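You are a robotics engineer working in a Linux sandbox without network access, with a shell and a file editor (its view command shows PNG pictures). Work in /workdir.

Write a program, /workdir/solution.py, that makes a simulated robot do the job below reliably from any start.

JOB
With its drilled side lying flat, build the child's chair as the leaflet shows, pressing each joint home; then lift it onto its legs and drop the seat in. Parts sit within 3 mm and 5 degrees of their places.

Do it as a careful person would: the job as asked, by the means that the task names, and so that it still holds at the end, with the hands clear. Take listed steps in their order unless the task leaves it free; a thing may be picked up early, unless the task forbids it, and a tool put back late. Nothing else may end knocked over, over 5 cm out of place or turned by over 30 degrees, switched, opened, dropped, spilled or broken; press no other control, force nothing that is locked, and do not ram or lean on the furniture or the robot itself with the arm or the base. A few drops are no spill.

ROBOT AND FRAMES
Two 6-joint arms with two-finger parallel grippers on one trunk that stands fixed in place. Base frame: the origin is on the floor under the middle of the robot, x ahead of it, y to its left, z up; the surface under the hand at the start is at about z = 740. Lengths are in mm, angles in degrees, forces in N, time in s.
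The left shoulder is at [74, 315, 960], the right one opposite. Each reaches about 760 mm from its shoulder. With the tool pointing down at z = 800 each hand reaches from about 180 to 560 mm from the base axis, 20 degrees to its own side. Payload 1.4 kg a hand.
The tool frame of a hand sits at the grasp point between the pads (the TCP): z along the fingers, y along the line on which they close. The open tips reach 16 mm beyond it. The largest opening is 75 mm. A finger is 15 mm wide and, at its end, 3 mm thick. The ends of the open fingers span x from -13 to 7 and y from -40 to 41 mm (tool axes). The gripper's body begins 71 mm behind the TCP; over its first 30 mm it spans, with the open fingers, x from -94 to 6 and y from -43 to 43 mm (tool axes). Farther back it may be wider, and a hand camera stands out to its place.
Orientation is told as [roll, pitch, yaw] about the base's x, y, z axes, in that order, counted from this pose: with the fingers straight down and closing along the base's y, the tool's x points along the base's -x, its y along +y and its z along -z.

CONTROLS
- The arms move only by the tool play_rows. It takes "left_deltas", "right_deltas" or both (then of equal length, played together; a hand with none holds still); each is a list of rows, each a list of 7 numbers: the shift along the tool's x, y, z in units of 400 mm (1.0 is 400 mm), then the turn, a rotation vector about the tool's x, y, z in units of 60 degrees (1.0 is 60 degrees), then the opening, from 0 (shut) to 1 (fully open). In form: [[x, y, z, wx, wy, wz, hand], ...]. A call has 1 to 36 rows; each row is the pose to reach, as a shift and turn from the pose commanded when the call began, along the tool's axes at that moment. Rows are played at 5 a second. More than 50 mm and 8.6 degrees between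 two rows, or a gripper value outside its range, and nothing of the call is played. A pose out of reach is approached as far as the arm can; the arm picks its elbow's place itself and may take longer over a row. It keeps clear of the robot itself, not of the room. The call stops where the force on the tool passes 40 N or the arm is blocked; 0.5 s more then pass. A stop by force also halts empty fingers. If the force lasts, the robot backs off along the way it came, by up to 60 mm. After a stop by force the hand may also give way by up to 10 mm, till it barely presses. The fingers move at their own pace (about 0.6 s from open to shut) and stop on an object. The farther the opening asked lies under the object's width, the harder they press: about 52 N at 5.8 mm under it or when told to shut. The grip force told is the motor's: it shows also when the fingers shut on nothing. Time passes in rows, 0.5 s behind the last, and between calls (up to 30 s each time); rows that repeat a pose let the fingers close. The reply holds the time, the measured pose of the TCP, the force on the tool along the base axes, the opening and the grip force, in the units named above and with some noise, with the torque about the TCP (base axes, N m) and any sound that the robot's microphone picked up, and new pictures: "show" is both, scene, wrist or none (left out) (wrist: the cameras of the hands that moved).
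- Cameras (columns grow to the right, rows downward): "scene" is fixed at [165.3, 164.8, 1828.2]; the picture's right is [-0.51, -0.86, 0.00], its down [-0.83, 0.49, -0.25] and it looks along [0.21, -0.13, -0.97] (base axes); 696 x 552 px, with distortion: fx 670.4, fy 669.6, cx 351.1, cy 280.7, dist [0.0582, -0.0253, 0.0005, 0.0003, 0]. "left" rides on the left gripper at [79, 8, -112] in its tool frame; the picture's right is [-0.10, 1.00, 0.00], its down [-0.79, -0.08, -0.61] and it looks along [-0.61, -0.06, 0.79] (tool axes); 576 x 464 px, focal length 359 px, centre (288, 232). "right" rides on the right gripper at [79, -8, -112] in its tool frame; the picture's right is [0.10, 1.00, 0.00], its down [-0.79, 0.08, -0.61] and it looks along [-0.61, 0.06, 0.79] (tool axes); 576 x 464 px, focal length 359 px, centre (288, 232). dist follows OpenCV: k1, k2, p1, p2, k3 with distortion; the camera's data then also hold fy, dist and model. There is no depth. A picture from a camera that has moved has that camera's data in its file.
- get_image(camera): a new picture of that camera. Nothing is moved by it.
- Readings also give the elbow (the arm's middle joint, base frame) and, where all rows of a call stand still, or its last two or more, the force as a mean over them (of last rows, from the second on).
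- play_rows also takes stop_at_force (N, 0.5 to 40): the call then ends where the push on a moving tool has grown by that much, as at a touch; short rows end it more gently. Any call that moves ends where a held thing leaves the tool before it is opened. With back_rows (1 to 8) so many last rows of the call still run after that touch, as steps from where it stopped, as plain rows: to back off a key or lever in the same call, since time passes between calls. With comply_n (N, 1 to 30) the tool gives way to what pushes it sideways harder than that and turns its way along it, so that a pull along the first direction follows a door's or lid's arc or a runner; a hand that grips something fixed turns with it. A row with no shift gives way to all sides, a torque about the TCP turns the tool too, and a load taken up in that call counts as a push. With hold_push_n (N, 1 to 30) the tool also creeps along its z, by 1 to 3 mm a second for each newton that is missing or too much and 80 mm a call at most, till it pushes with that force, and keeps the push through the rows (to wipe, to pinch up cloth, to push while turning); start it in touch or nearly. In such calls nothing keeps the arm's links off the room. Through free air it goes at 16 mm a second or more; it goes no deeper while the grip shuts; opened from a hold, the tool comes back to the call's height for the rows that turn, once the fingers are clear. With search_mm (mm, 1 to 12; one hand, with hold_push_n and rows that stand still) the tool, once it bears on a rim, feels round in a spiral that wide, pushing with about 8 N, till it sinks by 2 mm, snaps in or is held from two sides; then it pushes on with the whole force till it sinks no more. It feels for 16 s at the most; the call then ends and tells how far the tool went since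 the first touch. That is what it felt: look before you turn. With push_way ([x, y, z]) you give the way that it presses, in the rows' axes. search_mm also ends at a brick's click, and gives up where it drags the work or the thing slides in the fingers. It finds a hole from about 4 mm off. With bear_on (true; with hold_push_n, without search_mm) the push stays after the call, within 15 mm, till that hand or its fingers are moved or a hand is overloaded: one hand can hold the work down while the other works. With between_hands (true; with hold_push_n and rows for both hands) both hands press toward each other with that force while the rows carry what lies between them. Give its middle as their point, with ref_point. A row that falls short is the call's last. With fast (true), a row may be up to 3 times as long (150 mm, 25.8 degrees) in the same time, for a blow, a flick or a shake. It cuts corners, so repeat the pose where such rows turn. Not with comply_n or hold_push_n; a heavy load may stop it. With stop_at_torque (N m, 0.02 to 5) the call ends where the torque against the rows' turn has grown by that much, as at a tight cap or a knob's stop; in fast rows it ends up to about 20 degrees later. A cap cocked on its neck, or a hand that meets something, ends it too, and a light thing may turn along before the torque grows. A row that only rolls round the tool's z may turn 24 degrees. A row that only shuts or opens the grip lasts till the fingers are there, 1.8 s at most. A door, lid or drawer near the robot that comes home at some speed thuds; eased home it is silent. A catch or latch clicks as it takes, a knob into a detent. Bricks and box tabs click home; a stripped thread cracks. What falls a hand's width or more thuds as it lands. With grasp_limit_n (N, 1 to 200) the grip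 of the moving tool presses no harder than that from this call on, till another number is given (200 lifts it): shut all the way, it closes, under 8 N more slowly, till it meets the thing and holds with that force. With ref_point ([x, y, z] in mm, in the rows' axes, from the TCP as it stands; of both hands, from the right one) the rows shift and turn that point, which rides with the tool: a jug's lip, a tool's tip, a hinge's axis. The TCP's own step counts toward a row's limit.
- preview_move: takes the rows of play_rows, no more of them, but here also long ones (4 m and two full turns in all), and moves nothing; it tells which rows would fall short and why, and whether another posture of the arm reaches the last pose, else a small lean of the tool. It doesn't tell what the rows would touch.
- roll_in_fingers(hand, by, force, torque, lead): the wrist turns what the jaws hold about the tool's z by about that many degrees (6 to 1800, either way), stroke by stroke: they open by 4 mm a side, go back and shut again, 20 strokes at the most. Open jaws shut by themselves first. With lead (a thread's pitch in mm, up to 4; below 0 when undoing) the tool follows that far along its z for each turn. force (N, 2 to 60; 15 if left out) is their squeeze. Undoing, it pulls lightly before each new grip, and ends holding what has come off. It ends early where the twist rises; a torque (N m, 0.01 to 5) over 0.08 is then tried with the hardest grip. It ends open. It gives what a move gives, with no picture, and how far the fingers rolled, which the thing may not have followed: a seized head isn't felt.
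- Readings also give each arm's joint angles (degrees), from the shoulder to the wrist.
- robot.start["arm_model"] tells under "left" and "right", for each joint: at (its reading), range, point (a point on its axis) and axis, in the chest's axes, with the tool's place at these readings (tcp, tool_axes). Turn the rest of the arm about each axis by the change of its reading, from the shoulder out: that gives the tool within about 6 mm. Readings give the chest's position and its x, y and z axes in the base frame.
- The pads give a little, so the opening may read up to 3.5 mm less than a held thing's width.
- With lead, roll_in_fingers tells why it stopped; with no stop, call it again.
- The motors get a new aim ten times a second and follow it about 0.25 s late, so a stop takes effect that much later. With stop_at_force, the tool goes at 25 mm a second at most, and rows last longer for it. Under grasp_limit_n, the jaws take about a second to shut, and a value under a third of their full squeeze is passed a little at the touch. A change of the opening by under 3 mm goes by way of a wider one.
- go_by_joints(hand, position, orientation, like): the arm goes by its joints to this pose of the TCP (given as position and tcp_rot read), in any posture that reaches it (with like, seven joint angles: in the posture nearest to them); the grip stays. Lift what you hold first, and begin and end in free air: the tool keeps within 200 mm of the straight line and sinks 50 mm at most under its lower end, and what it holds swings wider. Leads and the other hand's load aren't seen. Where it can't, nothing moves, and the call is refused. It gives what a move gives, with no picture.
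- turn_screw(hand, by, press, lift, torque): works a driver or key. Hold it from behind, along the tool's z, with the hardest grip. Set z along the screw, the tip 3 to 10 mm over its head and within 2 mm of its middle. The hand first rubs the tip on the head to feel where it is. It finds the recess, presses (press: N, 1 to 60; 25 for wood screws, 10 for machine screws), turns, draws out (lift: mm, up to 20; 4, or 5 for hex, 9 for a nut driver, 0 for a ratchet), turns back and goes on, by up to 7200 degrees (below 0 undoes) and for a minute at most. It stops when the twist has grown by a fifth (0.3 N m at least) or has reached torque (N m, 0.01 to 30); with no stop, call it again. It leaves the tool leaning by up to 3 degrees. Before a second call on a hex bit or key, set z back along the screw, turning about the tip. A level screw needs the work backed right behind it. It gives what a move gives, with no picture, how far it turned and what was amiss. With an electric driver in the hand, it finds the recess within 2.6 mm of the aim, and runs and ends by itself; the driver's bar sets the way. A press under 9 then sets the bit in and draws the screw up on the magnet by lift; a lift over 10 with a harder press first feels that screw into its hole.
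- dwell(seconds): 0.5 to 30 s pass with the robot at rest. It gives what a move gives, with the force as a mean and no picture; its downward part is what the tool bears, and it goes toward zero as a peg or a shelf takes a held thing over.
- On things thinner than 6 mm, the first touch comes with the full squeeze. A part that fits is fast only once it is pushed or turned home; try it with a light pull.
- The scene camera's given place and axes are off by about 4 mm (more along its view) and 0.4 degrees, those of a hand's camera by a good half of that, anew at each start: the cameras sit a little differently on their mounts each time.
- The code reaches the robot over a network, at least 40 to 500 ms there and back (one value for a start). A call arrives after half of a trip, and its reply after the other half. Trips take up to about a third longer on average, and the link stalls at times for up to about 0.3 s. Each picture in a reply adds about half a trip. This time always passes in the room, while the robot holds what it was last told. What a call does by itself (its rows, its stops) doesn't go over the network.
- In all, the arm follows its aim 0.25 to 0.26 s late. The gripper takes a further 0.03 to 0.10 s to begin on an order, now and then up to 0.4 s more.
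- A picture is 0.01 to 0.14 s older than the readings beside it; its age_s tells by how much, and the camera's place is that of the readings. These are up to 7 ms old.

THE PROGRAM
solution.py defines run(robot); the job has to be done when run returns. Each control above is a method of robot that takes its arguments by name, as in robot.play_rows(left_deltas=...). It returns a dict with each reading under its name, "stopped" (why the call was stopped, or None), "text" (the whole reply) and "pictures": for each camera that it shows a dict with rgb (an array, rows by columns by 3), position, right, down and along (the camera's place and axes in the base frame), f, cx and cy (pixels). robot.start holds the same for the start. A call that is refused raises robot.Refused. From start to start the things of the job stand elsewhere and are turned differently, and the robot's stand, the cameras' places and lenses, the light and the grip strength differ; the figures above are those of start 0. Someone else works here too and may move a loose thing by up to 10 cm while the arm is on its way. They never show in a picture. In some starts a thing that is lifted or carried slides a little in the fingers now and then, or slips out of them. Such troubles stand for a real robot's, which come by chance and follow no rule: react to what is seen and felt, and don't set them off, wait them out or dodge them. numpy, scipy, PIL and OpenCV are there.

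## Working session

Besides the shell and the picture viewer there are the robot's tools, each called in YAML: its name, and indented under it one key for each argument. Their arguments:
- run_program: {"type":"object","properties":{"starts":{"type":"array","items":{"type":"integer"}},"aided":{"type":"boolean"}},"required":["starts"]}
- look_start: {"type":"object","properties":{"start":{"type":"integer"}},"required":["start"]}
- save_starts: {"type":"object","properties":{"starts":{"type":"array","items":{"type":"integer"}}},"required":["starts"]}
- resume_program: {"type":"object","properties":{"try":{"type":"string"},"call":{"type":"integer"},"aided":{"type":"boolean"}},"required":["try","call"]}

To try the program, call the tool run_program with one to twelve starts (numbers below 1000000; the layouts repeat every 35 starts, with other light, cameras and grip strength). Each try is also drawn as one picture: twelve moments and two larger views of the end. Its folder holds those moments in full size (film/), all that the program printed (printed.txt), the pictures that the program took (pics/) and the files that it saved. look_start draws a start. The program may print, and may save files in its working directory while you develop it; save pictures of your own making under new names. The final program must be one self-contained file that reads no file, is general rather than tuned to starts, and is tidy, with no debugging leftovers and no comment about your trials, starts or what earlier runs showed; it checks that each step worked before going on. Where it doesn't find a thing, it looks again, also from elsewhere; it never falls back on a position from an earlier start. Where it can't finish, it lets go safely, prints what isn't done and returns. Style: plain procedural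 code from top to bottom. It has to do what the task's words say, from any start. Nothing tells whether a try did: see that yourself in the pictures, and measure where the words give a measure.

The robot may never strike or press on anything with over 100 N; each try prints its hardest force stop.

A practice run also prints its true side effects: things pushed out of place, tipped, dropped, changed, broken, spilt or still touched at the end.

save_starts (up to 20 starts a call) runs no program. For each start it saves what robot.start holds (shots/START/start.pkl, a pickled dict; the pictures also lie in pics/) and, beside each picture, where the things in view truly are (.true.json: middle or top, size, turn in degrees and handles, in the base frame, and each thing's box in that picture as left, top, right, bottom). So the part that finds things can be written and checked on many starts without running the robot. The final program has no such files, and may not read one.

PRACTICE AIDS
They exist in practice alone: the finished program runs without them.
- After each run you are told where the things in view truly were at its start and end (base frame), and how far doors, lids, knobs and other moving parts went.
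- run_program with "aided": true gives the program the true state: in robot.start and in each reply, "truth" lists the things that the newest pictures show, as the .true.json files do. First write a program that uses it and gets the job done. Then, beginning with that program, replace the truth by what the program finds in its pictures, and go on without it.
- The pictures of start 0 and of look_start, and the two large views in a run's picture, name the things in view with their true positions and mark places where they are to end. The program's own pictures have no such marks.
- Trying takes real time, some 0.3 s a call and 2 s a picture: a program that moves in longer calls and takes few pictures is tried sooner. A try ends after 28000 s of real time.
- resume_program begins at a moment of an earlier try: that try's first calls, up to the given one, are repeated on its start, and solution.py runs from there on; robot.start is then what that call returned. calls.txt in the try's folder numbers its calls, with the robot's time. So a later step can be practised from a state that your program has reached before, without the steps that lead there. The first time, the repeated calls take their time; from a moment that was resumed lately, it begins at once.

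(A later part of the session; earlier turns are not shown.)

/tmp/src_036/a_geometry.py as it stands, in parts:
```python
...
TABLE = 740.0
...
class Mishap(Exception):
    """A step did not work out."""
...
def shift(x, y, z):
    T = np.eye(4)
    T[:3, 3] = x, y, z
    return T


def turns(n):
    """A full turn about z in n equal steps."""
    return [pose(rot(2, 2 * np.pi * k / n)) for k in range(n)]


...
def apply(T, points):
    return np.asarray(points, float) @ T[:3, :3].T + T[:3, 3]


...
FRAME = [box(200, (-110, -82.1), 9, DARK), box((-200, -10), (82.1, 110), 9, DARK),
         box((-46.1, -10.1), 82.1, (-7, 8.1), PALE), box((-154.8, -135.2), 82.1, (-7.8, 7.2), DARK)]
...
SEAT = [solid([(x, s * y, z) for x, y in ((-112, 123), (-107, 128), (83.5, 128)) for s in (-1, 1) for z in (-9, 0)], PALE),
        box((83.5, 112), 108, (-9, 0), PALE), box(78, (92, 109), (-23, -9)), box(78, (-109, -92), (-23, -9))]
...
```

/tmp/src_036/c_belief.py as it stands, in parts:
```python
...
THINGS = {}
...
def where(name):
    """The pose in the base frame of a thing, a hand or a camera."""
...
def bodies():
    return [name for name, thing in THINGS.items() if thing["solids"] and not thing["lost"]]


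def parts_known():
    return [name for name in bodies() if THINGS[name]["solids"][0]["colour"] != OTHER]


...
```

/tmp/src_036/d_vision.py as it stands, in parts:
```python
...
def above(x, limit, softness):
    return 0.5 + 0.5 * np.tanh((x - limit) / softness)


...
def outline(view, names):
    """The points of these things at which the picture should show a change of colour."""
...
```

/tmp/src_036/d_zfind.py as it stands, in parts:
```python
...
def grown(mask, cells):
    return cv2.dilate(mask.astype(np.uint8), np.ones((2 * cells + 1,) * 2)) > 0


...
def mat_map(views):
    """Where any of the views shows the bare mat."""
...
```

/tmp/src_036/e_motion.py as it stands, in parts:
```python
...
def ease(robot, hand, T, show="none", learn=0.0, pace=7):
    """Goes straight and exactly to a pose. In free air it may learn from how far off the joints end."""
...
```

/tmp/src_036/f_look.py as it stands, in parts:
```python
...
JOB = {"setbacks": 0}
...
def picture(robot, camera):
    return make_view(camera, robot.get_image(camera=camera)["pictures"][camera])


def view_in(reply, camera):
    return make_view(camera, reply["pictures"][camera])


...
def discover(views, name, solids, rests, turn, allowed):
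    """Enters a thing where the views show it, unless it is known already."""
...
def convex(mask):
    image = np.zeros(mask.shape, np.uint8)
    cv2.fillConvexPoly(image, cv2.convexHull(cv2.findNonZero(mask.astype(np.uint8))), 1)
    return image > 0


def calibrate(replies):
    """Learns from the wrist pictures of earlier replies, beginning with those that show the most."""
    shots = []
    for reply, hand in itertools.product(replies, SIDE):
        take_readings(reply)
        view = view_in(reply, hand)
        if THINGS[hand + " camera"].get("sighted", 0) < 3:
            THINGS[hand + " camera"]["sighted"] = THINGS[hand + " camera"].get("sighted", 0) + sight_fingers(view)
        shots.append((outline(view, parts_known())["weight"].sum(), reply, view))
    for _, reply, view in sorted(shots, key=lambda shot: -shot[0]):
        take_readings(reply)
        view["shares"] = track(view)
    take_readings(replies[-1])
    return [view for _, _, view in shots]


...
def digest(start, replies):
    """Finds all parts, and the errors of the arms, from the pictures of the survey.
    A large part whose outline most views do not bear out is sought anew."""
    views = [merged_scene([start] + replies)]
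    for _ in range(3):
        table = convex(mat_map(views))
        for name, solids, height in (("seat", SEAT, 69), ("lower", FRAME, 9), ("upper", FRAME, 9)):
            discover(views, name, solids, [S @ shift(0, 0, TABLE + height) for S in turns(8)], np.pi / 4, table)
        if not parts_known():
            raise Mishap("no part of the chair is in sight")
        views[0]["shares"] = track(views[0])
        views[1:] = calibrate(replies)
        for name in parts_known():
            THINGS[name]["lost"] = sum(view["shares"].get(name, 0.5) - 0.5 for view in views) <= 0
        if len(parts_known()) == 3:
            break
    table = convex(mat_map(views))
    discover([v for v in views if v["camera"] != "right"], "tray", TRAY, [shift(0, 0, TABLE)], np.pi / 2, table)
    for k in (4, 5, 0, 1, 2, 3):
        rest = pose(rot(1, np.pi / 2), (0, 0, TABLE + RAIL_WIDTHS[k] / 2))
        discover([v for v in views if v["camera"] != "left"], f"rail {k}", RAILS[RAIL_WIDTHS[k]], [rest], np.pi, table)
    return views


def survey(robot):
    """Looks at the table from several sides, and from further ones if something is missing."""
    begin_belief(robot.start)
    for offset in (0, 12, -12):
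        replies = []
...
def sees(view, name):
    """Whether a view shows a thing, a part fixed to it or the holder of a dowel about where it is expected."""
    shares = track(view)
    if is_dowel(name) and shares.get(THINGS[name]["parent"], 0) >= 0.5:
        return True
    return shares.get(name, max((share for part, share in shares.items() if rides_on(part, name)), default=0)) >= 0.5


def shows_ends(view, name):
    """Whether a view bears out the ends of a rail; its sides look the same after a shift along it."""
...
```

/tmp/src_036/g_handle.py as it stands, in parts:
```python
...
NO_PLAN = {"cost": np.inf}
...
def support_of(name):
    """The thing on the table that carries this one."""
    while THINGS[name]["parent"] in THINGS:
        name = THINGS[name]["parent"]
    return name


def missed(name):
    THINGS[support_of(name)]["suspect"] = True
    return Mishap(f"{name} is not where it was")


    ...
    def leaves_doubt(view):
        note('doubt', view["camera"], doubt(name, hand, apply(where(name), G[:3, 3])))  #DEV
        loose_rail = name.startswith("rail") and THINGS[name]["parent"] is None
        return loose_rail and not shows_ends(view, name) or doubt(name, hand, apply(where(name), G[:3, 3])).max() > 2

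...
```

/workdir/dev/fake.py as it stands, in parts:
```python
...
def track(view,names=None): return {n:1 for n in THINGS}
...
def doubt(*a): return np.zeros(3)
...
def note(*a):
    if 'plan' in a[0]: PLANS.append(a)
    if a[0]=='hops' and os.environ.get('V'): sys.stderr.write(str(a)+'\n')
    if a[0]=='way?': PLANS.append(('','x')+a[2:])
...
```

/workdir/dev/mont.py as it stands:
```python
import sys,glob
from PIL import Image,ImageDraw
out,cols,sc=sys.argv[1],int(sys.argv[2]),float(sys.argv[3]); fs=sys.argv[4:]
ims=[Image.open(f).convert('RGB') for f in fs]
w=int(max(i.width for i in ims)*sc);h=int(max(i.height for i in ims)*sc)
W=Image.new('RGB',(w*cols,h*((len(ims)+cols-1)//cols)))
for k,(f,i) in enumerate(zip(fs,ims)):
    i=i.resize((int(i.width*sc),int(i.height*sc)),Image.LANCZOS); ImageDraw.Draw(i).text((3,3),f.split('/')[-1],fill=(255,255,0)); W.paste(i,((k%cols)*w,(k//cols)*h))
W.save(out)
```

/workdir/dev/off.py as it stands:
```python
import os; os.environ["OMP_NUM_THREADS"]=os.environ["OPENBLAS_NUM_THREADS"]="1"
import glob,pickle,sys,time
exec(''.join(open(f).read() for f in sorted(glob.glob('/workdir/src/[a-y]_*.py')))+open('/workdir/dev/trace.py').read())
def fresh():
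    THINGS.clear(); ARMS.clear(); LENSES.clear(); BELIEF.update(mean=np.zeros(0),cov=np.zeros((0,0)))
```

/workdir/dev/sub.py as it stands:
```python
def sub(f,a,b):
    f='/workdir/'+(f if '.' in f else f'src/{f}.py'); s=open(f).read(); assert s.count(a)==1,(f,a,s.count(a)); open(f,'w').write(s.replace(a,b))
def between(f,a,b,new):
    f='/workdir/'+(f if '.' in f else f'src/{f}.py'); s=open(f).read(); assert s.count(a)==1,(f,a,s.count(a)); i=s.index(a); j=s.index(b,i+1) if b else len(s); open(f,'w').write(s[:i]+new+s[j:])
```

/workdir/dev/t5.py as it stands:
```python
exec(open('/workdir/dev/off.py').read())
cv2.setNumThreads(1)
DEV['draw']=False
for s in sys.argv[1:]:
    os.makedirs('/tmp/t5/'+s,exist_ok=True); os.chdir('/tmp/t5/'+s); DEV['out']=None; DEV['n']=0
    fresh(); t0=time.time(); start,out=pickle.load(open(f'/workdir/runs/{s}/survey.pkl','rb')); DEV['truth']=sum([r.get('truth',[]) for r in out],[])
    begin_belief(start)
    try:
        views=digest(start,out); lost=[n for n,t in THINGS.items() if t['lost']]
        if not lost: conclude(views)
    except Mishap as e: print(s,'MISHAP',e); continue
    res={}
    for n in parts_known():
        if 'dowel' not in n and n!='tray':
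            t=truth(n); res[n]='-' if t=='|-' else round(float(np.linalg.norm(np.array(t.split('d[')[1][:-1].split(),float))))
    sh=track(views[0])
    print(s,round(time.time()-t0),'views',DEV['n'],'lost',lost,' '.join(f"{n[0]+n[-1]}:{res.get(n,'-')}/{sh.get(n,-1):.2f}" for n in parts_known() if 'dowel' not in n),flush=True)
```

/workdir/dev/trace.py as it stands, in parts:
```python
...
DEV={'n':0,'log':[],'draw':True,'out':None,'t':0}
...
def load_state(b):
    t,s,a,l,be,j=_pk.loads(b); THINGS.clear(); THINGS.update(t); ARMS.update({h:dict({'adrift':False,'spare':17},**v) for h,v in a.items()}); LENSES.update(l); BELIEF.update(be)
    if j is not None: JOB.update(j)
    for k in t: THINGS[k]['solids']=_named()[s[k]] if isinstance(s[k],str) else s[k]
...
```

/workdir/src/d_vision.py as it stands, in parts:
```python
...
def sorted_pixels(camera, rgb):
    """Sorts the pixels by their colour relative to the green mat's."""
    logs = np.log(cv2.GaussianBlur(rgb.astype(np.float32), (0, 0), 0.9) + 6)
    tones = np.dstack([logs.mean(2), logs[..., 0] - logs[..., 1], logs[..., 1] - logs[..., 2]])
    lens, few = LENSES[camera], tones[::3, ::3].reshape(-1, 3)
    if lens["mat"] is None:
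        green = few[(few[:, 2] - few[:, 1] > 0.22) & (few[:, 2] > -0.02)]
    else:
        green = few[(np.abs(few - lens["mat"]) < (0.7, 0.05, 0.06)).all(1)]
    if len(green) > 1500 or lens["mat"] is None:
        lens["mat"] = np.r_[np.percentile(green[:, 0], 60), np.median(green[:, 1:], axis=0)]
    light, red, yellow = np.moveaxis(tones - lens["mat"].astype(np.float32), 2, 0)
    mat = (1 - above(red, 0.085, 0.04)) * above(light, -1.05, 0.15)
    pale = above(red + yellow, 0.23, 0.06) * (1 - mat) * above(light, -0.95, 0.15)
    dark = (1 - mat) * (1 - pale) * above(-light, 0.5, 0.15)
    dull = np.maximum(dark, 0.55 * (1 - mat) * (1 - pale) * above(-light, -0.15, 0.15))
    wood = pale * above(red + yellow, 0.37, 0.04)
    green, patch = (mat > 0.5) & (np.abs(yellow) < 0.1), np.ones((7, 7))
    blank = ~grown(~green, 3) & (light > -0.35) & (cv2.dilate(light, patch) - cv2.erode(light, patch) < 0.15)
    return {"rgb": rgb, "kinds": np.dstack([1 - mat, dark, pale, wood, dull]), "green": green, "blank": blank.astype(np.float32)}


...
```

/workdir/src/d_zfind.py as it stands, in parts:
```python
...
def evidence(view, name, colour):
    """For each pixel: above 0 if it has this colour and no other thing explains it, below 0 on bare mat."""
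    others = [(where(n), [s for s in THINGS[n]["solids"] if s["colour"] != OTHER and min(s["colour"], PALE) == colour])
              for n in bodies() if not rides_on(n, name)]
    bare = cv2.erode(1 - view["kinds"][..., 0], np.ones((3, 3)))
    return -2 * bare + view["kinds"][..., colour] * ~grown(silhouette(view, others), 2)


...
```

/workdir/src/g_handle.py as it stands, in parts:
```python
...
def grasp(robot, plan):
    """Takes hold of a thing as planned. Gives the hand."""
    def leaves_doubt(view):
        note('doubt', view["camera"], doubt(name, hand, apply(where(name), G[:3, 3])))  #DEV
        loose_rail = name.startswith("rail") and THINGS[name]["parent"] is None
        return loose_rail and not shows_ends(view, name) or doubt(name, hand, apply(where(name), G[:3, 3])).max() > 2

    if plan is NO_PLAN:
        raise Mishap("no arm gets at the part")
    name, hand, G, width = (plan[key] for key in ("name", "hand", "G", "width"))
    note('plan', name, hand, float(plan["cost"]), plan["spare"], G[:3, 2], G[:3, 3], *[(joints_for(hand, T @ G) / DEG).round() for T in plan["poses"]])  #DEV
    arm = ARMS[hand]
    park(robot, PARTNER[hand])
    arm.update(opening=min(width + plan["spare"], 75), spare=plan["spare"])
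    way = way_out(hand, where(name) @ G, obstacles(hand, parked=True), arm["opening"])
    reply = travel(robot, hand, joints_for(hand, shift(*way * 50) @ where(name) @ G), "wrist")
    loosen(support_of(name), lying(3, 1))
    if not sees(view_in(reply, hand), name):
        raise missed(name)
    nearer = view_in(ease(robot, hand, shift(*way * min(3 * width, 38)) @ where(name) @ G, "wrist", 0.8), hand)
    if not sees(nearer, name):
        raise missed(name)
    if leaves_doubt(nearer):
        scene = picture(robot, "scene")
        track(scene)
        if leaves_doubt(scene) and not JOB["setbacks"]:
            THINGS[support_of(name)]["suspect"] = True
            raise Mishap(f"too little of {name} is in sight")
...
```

View /workdir/v/m.png

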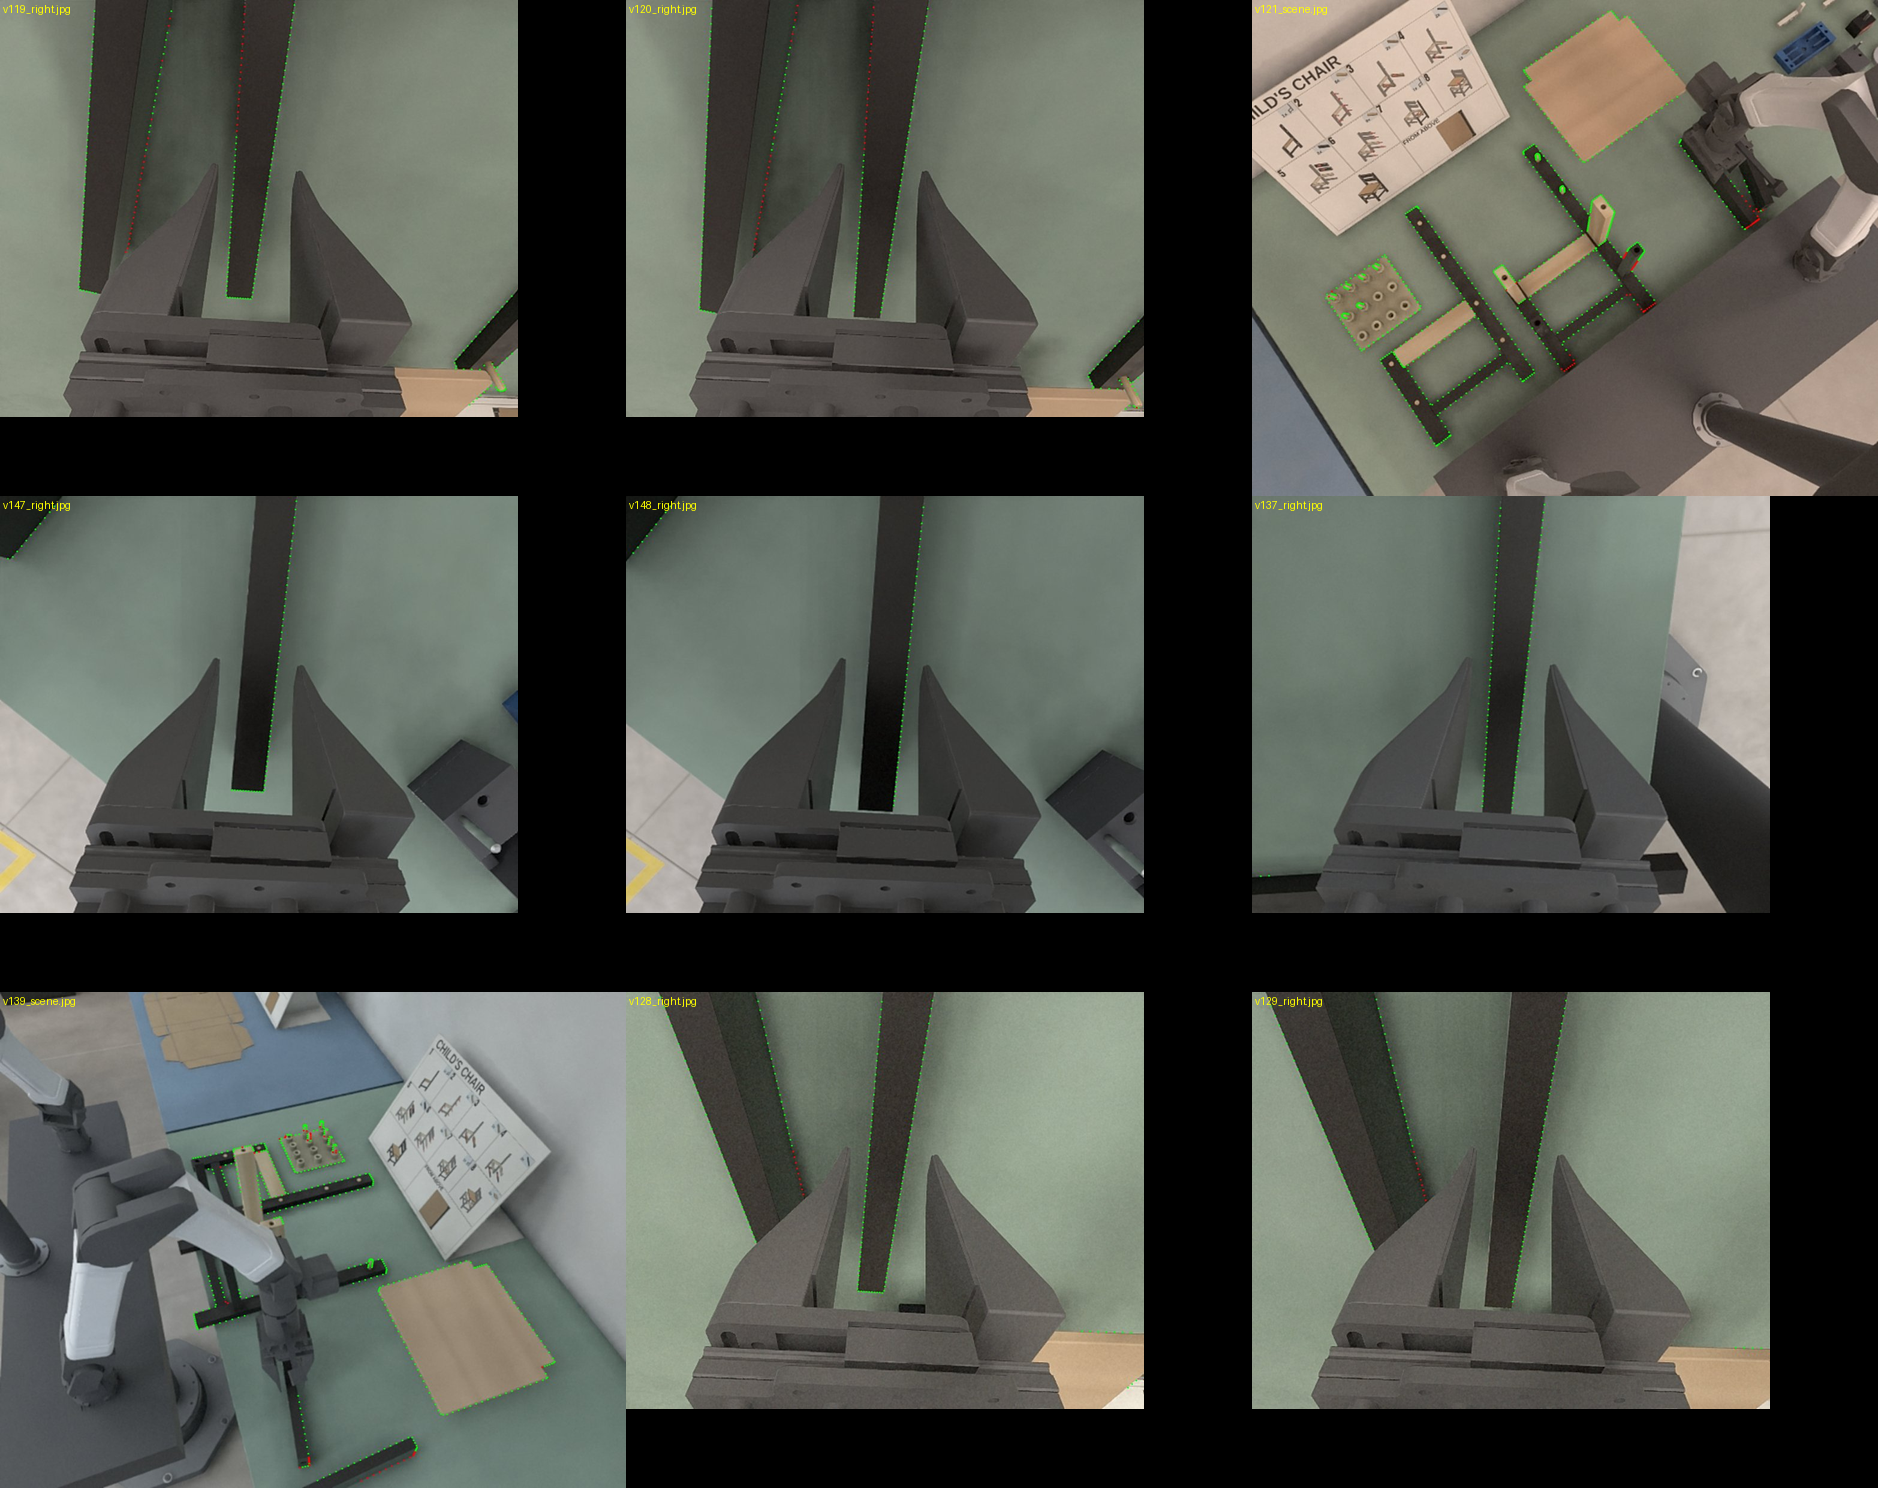

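```bash
cd /workdir && python3 dev/mont.py v/m.png 3 0.6 runs/036_start3025/v068* runs/036_start3025/v070* runs/036_start3025/v096* runs/036_start3103/v092* runs/036_start3104/v093* runs/036_start3104/v096* runs/036_start3105/v116* runs/036_start3105/v117* runs/036_start3025/v094*; grep "cand rail [45]" runs/036_start3025/notes.txt runs/036_start310[345]/notes.txt | cut -c1-150
```

```text
runs/036_start3025/notes.txt:[41s c8]     cand rail 4 [ 437.6  -431.17  764.  ] -0.21 1.23 18113.89 0.61
runs/036_start3025/notes.txt:[41s c8]     cand rail 4 [ 406.24 -529.5   764.  ] 4.84 1.16 16939.18 0.75
runs/036_start3025/notes.txt:[41s c8]     cand rail 5 [ 437.25 -430.95  764.  ] -0.19 1.23 18005.54 0.6
runs/036_start3025/notes.txt:[501s c151]     cand rail 4 [ 410.19 -530.    764.  ] 4.7 1.11 1058.33 0.1
runs/036_start3025/notes.txt:[506s c152]     cand rail 4 [ 399.51 -533.39  763.52] -64.79 1.12 7295.12 0.46
runs/036_start3025/notes.txt:[506s c152]     cand rail 4 [ 206.15 -345.82  814.35] -167.84 0.59 2697.13 0.52
runs/036_start3025/notes.txt:[506s c152]     cand rail 4 [ 426.41 -227.32  747.59] -100.43 0.49 -93.12 -0.02
runs/036_start3025/notes.txt:[900s c266]     cand rail 5 [ 356.32 -380.52  764.  ] 82.04 1.38 1909.85 0.13
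runs/036_start3025/notes.txt:[900s c266]     cand rail 5 [ 211.   -350.34  749.  ] 174.12 0.59 2379.82 0.48
runs/036_start3025/notes.txt:[900s c266]     cand rail 5 [ 206.27 -395.84  749.  ] 172.69 0.42 2191.0 0.48
runs/036_start3025/notes.txt:[910s c268]     cand rail 5 [ 362.54 -381.78  760.21] 16.49 1.4 10428.32 0.49
runs/036_start3025/notes.txt:[910s c268]     cand rail 5 [ 211.2  -361.21  763.89] 170.05 0.6 2513.23 0.33
runs/036_start3025/notes.txt:[910s c268]     cand rail 5 [ 213.04 -386.15  821.28] -160.66 0.45 2697.1 0.34
runs/036_start3103/notes.txt:[40s c8]     cand rail 4 [ 431.8  -406.85  764.  ] 176.11 1.33 15542.56 0.55
runs/036_start3103/notes.txt:[40s c8]     cand rail 4 [ 405.05 -478.94  764.  ] 4.56 1.19 18630.61 0.72
runs/036_start3103/notes.txt:[40s c8]     cand rail 5 [ 433.57 -406.98  764.  ] 176.3 1.33 15617.5 0.55
runs/036_start3103/notes.txt:[519s c168]     cand rail 4 [ 405.76 -480.81  764.  ] 4.26 1.34 3601.65 0.29
runs/036_start3103/notes.txt:[526s c169]     cand rail 4 [ 406.48 -483.3   760.58] -85.46 1.35 9590.61 0.56
runs/036_start3103/notes.txt:[526s c169]     cand rail 4 [ 407.92 -775.87  804.47] -179.38 0.62 1492.88 0.8
runs/036_start3103/notes.txt:[754s c239]     cand rail 5 [ 433.9 -408.   764. ] 176.69 1.51 6392.95 0.82
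runs/036_start3104/notes.txt:[40s c8]     cand rail 4 [ 321.77 -426.    764.  ] 171.15 1.24 16274.59 0.48
runs/036_start3104/notes.txt:[40s c8]     cand rail 4 [ 315.65 -344.2   764.  ] 0.13 1.17 18624.22 0.79
runs/036_start3104/notes.txt:[40s c8]     cand rail 5 [ 321.04 -425.87  764.  ] 170.74 1.24 16256.75 0.48
runs/036_start3104/notes.txt:[651s c199]     cand rail 5 [ 320.09 -426.04  764.  ] 170.91 1.19 5085.07 0.57
runs/036_start3104/notes.txt:[651s c199]     cand rail 5 [ 315.24 -429.13  749.  ] -106.66 0.69 -5658.4 -0.41
runs/036_start3105/notes.txt:[44s c8]     cand rail 4 [ 368.03 -455.54  764.  ] 177.91 1.18 21733.75 0.67
runs/036_start3105/notes.txt:[44s c8]     cand rail 4 [ 356.97 -397.17  764.  ] 2.62 1.18 21861.11 0.64
runs/036_start3105/notes.txt:[44s c8]     cand rail 4 [ 385.05 -781.91  764.  ] 105.85 0.85 454.69 0.25
runs/036_start3105/notes.txt:[44s c8]     cand rail 5 [ 357.08 -397.51  764.  ] 2.42 1.18 21915.29 0.65
runs/036_start3105/notes.txt:[44s c8]     cand rail 5 [ 391.82 -777.65  764.  ] 109.73 0.85 572.03 0.28
runs/036_start3105/notes.txt:[768s c219]     cand rail 5 [ 357.67 -398.83  764.  ] 1.09 1.32 4473.17 0.45
runs/036_start3105/notes.txt:[768s c219]     cand rail 5 [ 334.55 -399.54  749.  ] 83.35 0.32 -9152.65 -0.55
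runs/036_start3105/notes.txt:[778s c221]     cand rail 5 [ 349.81 -397.36  766.85] -3.74 1.17 6962.4 0.35
runs/036_start3105/notes.txt:[778s c221]     cand rail 5 [ 179.7  -255.45  763.88] 179.99 0.37 4438.29 0.66
runs/036_start3105/notes.txt:[778s c221]     cand rail 5 [ 174.56 -342.12  746.93] 178.88 0.34 4446.36 0.7
runs/036_start3105/notes.txt:[778s c221]     cand rail 5 [ 227.03 -616.69  764.13] -150.27 0.31 0.0 0.0
```

View /workdir/v/m.png

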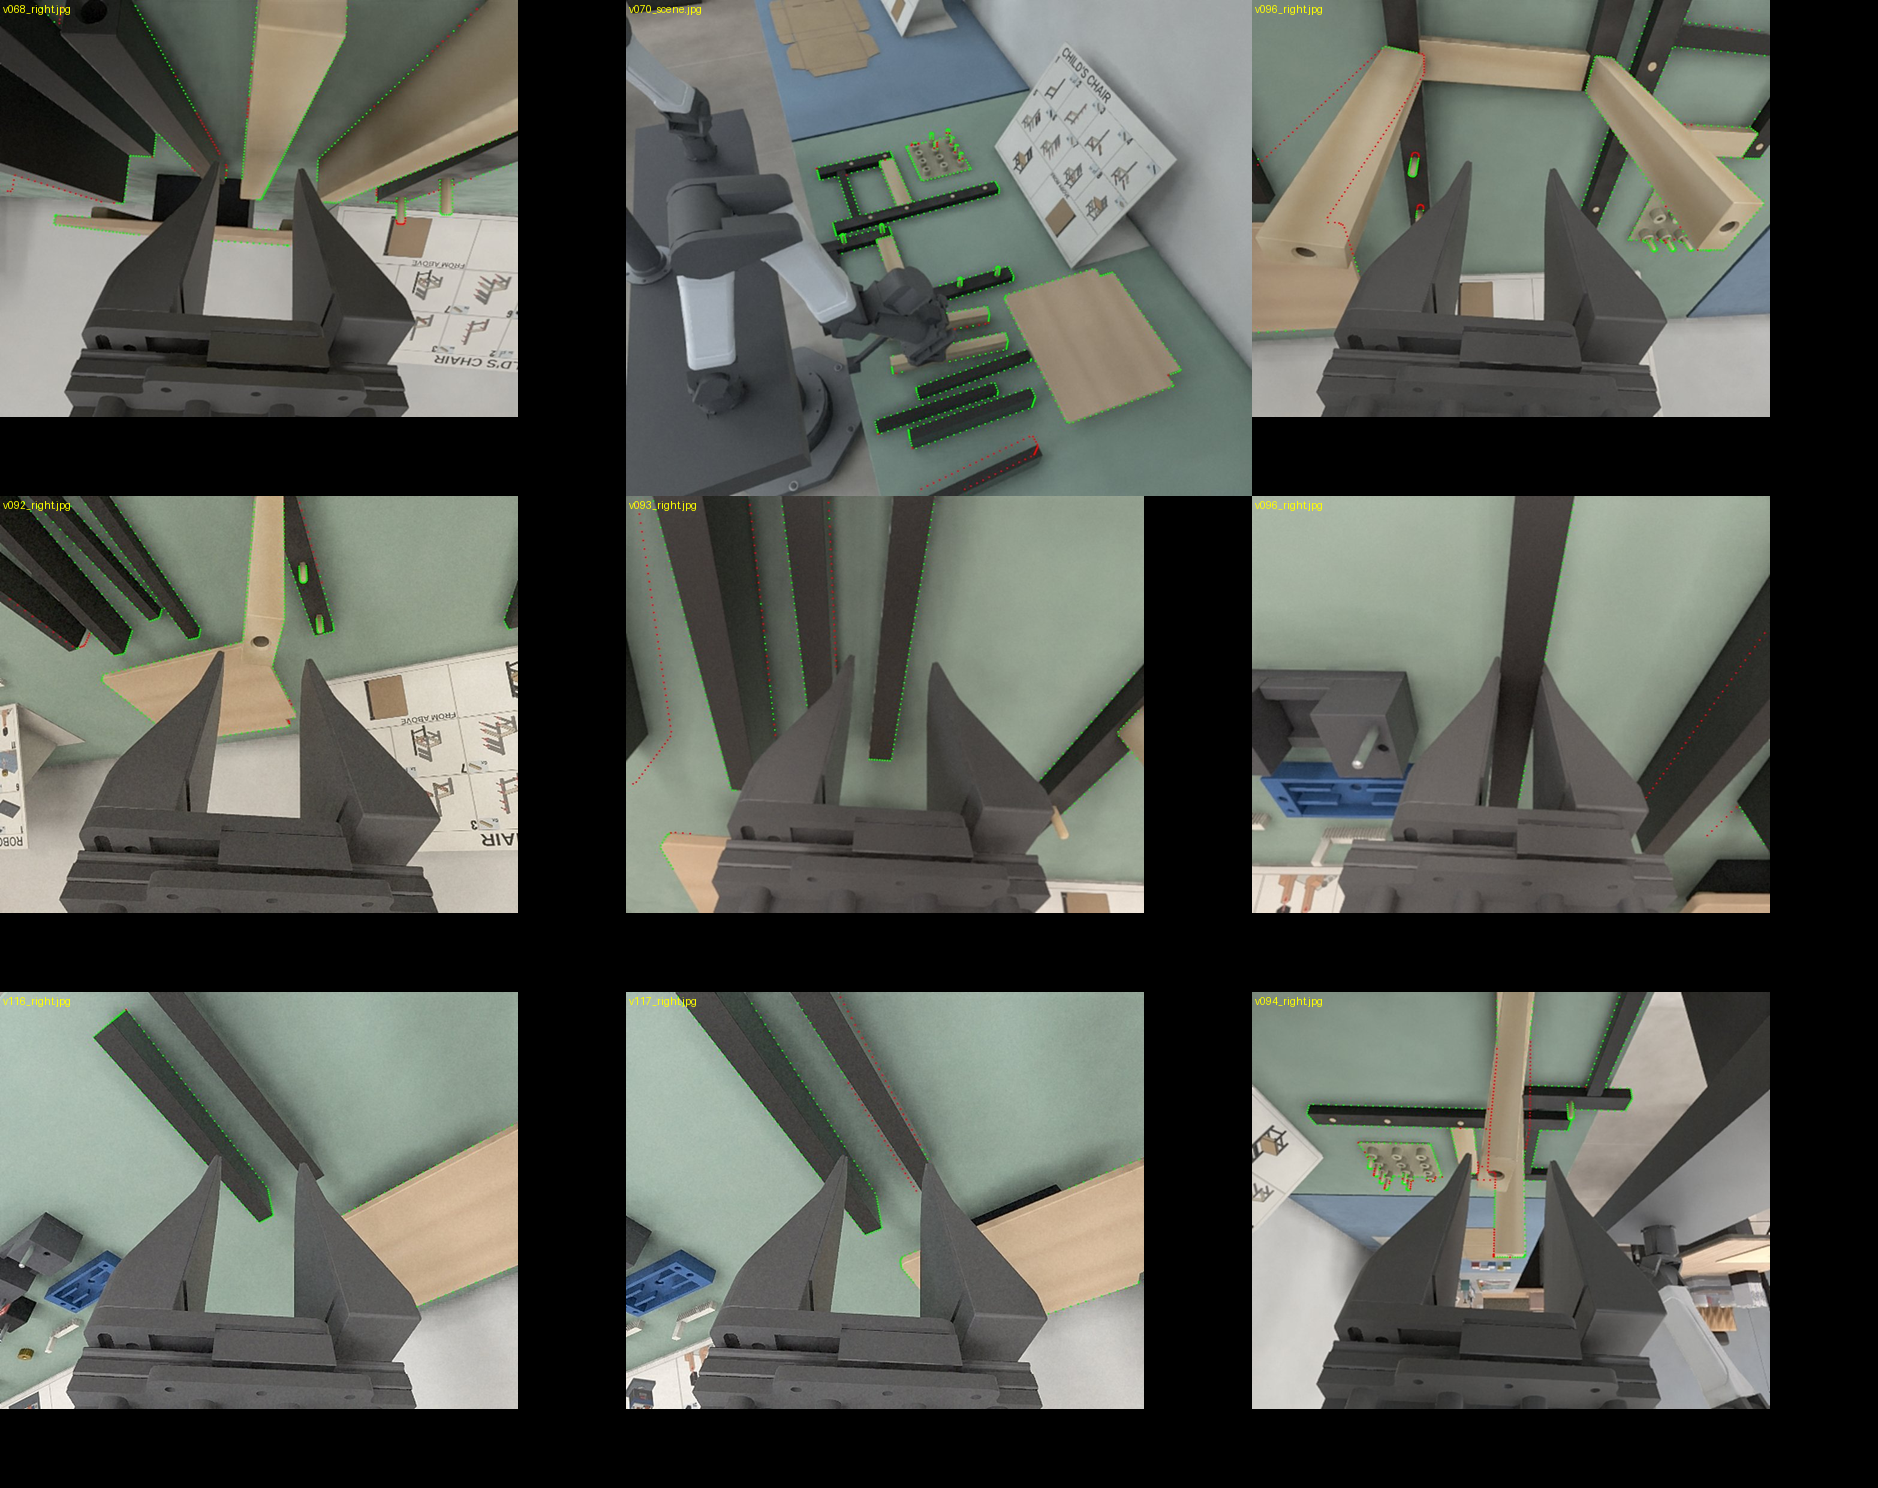

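```bash
cd /workdir && cat > /tmp/b2.py <<'F'
exec(open('/workdir/dev/off.py').read())
for R,n in (('3025','rail 4'),('3104','rail 5'),('3103','rail 4')):
    for f in sorted(glob.glob(f'/workdir/runs/036_start{R}/state*.pkl'))[:13]:
        fresh(); load_state(open(f,'rb').read()); print(R,f[-8:-4],where(n)[:3,3],where(n)[:3,2],doubt(n,'lower',where(n)[:3,3]),doubt(n,None,where(n)[:3,3]))
F
python3 /tmp/b2.py; grep "rail 5:" runs/036_start3104/notes.txt | head -20 | cut -c1-120;  grep "rail 4:" runs/036_start3025/notes.txt | head | cut -c1-120
```

```text
3025 0020 [ 406.24 -529.5   764.  ] [-1.   -0.08 -0.  ] [6.63 6.26 0.28] [6.  6.  0.1]
3025 0050 [ 406.04 -518.04  763.97] [-1.   -0.09 -0.  ] [1.7  2.97 0.56] [2.02 3.01 0.1 ]
3025 0067 [ 405.47 -517.62  763.94] [-1.  -0.1  0. ] [1.02 2.18 0.57] [1.9 2.4 0.1]
3025 0080 [ 405.41 -517.52  763.94] [-1.  -0.1  0. ] [0.67 1.9  0.58] [1.89 2.26 0.1 ]
3025 0093 [ 405.65 -517.43  763.94] [-1.   -0.09  0.  ] [0.58 1.73 0.58] [1.87 2.14 0.1 ]
3025 0106 [ 405.6  -517.44  763.93] [-1.   -0.09  0.  ] [0.67 1.6  0.42] [1.87 2.03 0.1 ]
3025 0119 [ 405.56 -517.24  763.93] [-1.   -0.09  0.  ] [0.71 1.53 0.4 ] [1.86 1.98 0.1 ]
3025 0148 [ 405.01 -517.59  763.93] [-1.   -0.09  0.  ] [0.8  1.38 0.52] [1.82 1.88 0.1 ]
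3025 0170 [ 405.29 -531.08  763.87] [-1.   -0.08 -0.  ] [1.07 0.61 0.75] [1.69 1.35 0.56]
3025 0188 [ 405.05 -531.62  763.84] [-1.   -0.08 -0.  ] [1.72 0.6  0.73] [1.68 1.3  0.56]
3025 0218 [ 405.31 -531.5   763.71] [-1.   -0.08 -0.  ] [1.03 0.41 0.46] [1.56 1.21 0.24]
3025 0248 [ 405.37 -531.53  763.73] [-1.   -0.08 -0.  ] [0.88 0.27 0.43] [1.56 1.21 0.19]
3025 0262 [ 405.38 -531.45  763.68] [-1.   -0.08 -0.  ] [0.59 0.22 0.41] [1.48 1.17 0.18]
3104 0022 [ 321.04 -425.87  764.  ] [-0.99  0.16  0.  ] [6.67 6.29 0.27] [6.  6.  0.1]
3104 0037 [ 321.04 -425.87  764.  ] [-0.99  0.16  0.  ] [6.64 6.32 0.43] [6.  6.  0.1]
3104 0050 [ 320.08 -411.69  763.98] [-0.99  0.15  0.  ] [0.78 2.16 0.53] [2.05 2.5  0.1 ]
3104 0066 [ 320.16 -409.07  763.97] [-0.99  0.17 -0.  ] [0.71 1.37 0.52] [2.02 1.94 0.1 ]
3104 0079 [ 320.16 -408.71  763.97] [-0.99  0.17 -0.  ] [0.76 1.1  0.52] [2.01 1.8  0.1 ]
3104 0092 [ 320.13 -408.73  763.97] [-0.99  0.17 -0.  ] [0.76 1.13 0.41] [2.01 1.79 0.1 ]
3104 0106 [ 320.13 -408.92  763.98] [-0.99  0.16  0.  ] [0.64 1.09 0.36] [2.01 1.78 0.1 ]
3104 0139 [ 319.96 -409.65  763.98] [-0.99  0.16  0.  ] [0.8  0.86 0.48] [1.99 1.64 0.1 ]
3104 0163 [ 319.84 -409.61  763.98] [-0.99  0.16  0.  ] [2.53 1.01 0.56] [1.98 1.6  0.09]
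3104 0195 [ 319.87 -409.7   763.98] [-0.99  0.16  0.  ] [1.08 0.84 0.41] [1.74 1.51 0.09]
3104 0226 [ 321.56 -427.7   763.99] [-0.99  0.15  0.  ] [1.33 0.37 0.46] [1.61 1.32 0.09]
3104 0271 [ 541.12 -102.    868.18] [0. 0. 1.] [0.5  0.5  0.39] [1.7  1.46 0.52]
3104 0312 [ 540.49 -101.15  868.41] [-0.  0.  1.] [0.19 0.17 0.2 ] [1.5  1.39 0.27]
3103 0020 [ 405.05 -478.94  764.  ] [-1.   -0.08 -0.  ] [6.7  6.27 0.27] [6.  6.  0.1]
3103 0039 [ 405.05 -478.94  764.  ] [-1.   -0.08  0.  ] [6.62 6.27 0.4 ] [6.  6.  0.1]
3103 0056 [ 402.89 -469.23  763.98] [-0.99 -0.1  -0.  ] [0.86 2.26 0.49] [1.98 2.53 0.1 ]
3103 0069 [ 402.62 -466.14  764.  ] [-1.   -0.08 -0.  ] [0.63 1.42 0.53] [1.96 1.96 0.1 ]
3103 0082 [ 402.63 -465.89  763.99] [-1.   -0.08 -0.  ] [0.59 1.35 0.53] [1.96 1.9  0.1 ]
3103 0095 [ 402.57 -465.79  763.98] [-1.   -0.08 -0.  ] [0.75 1.33 0.4 ] [1.96 1.85 0.1 ]
3103 0109 [ 402.65 -465.87  763.98] [-1.   -0.08 -0.  ] [0.58 1.27 0.41] [1.95 1.81 0.1 ]
3103 0131 [ 402.57 -465.21  763.98] [-1.   -0.08 -0.  ] [6.36 1.52 0.49] [1.95 1.75 0.1 ]
3103 0165 [ 402.4  -465.11  763.98] [-1.   -0.07 -0.  ] [1.15 1.04 0.53] [1.93 1.7  0.1 ]
3103 0201 [ 404.98 -481.1   763.67] [-1.   -0.08 -0.  ] [1.08 0.45 0.46] [1.57 1.26 0.2 ]
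3103 0232 [ 405.17 -481.1   763.81] [-1.   -0.08 -0.  ] [0.85 0.26 0.43] [1.56 1.26 0.15]
3103 0235 [ 405.21 -481.1   763.79] [-1.   -0.08 -0.  ] [0.54 0.2  0.41] [1.56 1.26 0.15]
3103 0281 [ 405.52 -480.95  763.76] [-1.   -0.08 -0.  ] [5.74 2.81 0.64] [1.42 1.17 0.17]
[391s c114]   view 67 left 9 rail 4:0.64 rail 5:0.68 rail 0:0.94 rail 1:0.69
[401s c122]   view 75 left 9 rail 5:0.68 rail 0:0.68
[425s c128]   view 77 left 13 rail 5:0.55
[428s c129]   view 78 left 12 rail 5:0.58
[486s c147]   view 85 left 10 rail 5:0.67 rail 1:0.97 rail 3:0.50
[489s c149]   view 87 left 9 rail 5:0.44 rail 1:1.00
[508s c155]   view 89 left 6 rail 5:0.49
[511s c156]   view 90 left 6 rail 5:0.50
[549s c165]   view 93 right 7 rail 4:0.64 rail 5:0.00 rail 3:0.59
[551s c166]   view 94 right 7 rail 4:0.69 rail 5:0.00 rail 3:0.61
[558s c169]   view 95 right 7 rail 5:0.00 rail 2:1.00 rail 3:0.59
[564s c170]   view 96 right 3 rail 5:0.00 rail 2:1.00
[572s c174]   view 97 right 3 rail 5:0.00
[581s c175]   view 98 right 2 rail 5:0.13
[590s c179]   view 100 right 2 rail 5:0.14 rail 2:1.00
[657s c200]   view 112 right 4 rail 4:0.58 rail 5:0.62
[764s c233]   view 128 right 2 rail 5:1.00
[769s c234]   view 129 right 2 rail 5:1.00
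[797s c245]   view 134 right 2 rail 5:1.00
[809s c247]   view 135 right 1 rail 5:1.00
[272s c73]   view 47 left 10 rail 4:0.47 dowel 2:1.00
[275s c74]   view 48 left 10 rail 4:0.47 dowel 2:1.00
[289s c80]   view 49 left 10 rail 4:0.33
[325s c93]   view 55 left 9 rail 4:0.29
[409s c121]   view 68 right 10 lower:0.69 rail 4:0.00 rail 5:0.50 rail 3:0.64 dowel 0:0.57
[413s c123]   view 70 scene 20 rail 4:0.00
[468s c138]   view 77 left 15 rail 4:0.21
[471s c139]   view 78 left 14 rail 4:0.21
[496s c150]   view 81 scene 21 rail 4:0.66
[589s c173]   view 95 scene 20 rail 4:0.63 rail 1:0.47
```

```bash
cd /workdir && python3 - <<'F'
exec(open('/workdir/dev/sub.py').read())
sub('f_look','''def calibrate(replies):
    """Learns from the wrist pictures of earlier replies, beginning with those that show the most."""''',
'''def calibrate(replies, names):
    """Learns from the wrist pictures of earlier replies, beginning with those that show the most of these things."""''')
sub('f_look','''outline(view, parts_known())["weight"]''','''outline(view, names)["weight"]''')
sub('f_look','''view["shares"] = track(view)
''','''view["shares"] = track(view, names)
''')
between('f_look','''        for name, solids, height in (("seat", SEAT, 69)''','''    table = convex(mat_map(views))
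    discover([v for v in views if v["camera"] != "right"]''','''        large = [name for name, solids, height in (("seat", SEAT, 69), ("lower", FRAME, 9), ("upper", FRAME, 9))
                 if discover(views, name, solids, [S @ shift(0, 0, TABLE + height) for S in turns(8)], np.pi / 4, table)]
        if not large:
            raise Mishap("no part of the chair is in sight")
        views[0]["shares"] = track(views[0], large)
        views[1:] = calibrate(replies, large)
        for name in large:
            THINGS[name]["lost"] = sum(view["shares"].get(name, 0.5) - 0.5 for view in views) <= 0
        if sum(name in bodies() for name in large) == 3:
            break
''')
sub('f_look','''[rest], np.pi, table)
    return views
''','''[rest], np.pi, table)
    rails = [name for name in bodies() if name.startswith("rail")]
    if rails:
        note('before', {n: where(n)[:2, 3].tolist() for n in rails})  #DEV
        track(views[0], rails)
        calibrate(replies, rails)
    return views
''')
sub('d_vision','''    green, patch = (mat > 0.5) & (np.abs(yellow) < 0.1), np.ones((7, 7))
    blank = ~grown(~green, 3) & (light > -0.35) & (cv2.dilate(light, patch) - cv2.erode(light, patch) < 0.15)
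    return {"rgb": rgb, "kinds": np.dstack([1 - mat, dark, pale, wood, dull]), "green": green, "blank": blank.astype(np.float32)}
''','''    green, lit, patch = (mat > 0.5) & (np.abs(yellow) < 0.1), above(light, -0.38, 0.05), np.ones((7, 7))
    blank = lit * ~grown(~green, 3) * (cv2.dilate(light, patch) - cv2.erode(light, patch) < 0.15)
    return {"rgb": rgb, "kinds": np.dstack([1 - mat, dark, pale, wood, dull]), "green": green, "lit": lit, "blank": blank}
''')
sub('d_zfind','''    """For each pixel: above 0 if it has this colour and no other thing explains it, below 0 on bare mat."""''',
'''    """For each pixel: above 0 if it has this colour and no other thing explains it, below 0 on bare mat.
    Dim mat counts for less, as a dark face may mirror it."""''')
sub('d_zfind','''    return -2 * bare + view''','''    return -(0.5 + 1.5 * view["lit"]) * bare + view''')
between('g_handle','''    def leaves_doubt(view):''','''    if plan is NO_PLAN:
        raise Mishap("no arm gets at the part")''','''    def placed_by(view, required=True):
        """Whether, after this view, it is known well enough where the thing lies."""
        if not sees(view, name) and required:
            raise missed(name)
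        note('doubt', view["camera"], doubt(name, hand, apply(where(name), G[:3, 3])))  #DEV
        if name.startswith("rail") and THINGS[name]["parent"] is None and not shows_ends(view, name):
            return False
        return doubt(name, hand, apply(where(name), G[:3, 3])).max() <= 2

''')
between('g_handle','''    if not sees(view_in(reply, hand), name):
        raise missed(name)
    nearer =''','''    for _ in range(3):
        ease(robot, hand, where(name) @ G, learn=0.4)''','''    sure = placed_by(view_in(reply, hand))
    sure |= placed_by(view_in(ease(robot, hand, shift(*way * min(3 * width, 38)) @ where(name) @ G, "wrist", 0.8), hand))
    if not sure and not placed_by(picture(robot, "scene"), False) and not JOB["setbacks"]:
        THINGS[support_of(name)]["suspect"] = True
        raise Mishap(f"too little of {name} is in sight")
''')
s=open('/workdir/dev/t5.py').read()
s=s.replace("    sh=track(views[0])\n","    sh=track(views[0]); b=eval([l for l in open('notes.txt') if 'before' in l][-1].split('before')[1]); mv=[round(float(np.linalg.norm(where(n)[:2,3]-b[n]))) for n in sorted(b)]; cov=[l.split()[-1] for l in open('notes.txt') if 'cand rail 5' in l][:1]; sus=[n for n in THINGS if THINGS[n]['suspect']]\n").replace("'lost',lost,","'lost',lost,'sus',sus,'mv',mv,*cov,")
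open('/workdir/dev/t5.py','w').write(s)
F
sed -n '/^def digest/,/^def survey/p' src/f_look.py
A="036_start3025 036_start3104 036_start3103 036_start3105 036_start2031 036_start3101 035_start21 035_start27 035_start4 028_start67 028_start69 032_start2032"; B="036_start3010 036_start3102 036_start3106 036_start2033 032_start1008 032_start2030 032_start2034 032_start2035 032_start2036 032_start2037 032_start60 030_start100"
python3 dev/t5.py $A > /tmp/o1.txt 2>&1 & python3 dev/t5.py $B > /tmp/o2.txt 2>&1; wait; cat /tmp/o1.txt /tmp/o2.txt
```

```text
def digest(start, replies):
    """Finds all parts, and the errors of the arms, from the pictures of the survey.
    A large part whose outline most views do not bear out is sought anew."""
    views = [merged_scene([start] + replies)]
    for _ in range(3):
        table = convex(mat_map(views))
        large = [name for name, solids, height in (("seat", SEAT, 69), ("lower", FRAME, 9), ("upper", FRAME, 9))
                 if discover(views, name, solids, [S @ shift(0, 0, TABLE + height) for S in turns(8)], np.pi / 4, table)]
        if not large:
            raise Mishap("no part of the chair is in sight")
        views[0]["shares"] = track(views[0], large)
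        views[1:] = calibrate(replies, large)
        for name in large:
            THINGS[name]["lost"] = sum(view["shares"].get(name, 0.5) - 0.5 for view in views) <= 0
        if sum(name in bodies() for name in large) == 3:
            break
    table = convex(mat_map(views))
    discover([v for v in views if v["camera"] != "right"], "tray", TRAY, [shift(0, 0, TABLE)], np.pi / 2, table)
    for k in (4, 5, 0, 1, 2, 3):
        rest = pose(rot(1, np.pi / 2), (0, 0, TABLE + RAIL_WIDTHS[k] / 2))
        discover([v for v in views if v["camera"] != "left"], f"rail {k}", RAILS[RAIL_WIDTHS[k]], [rest], np.pi, table)
    rails = [name for name in bodies() if name.startswith("rail")]
    if rails:
        note('before', {n: where(n)[:2, 3].tolist() for n in rails})  #DEV
        track(views[0], rails)
        calibrate(replies, rails)
    return views


def survey(robot):
Still running in the background as job /tmp/bash_jobs.1000/a16cf4fc5c72 (pid 21254).
```

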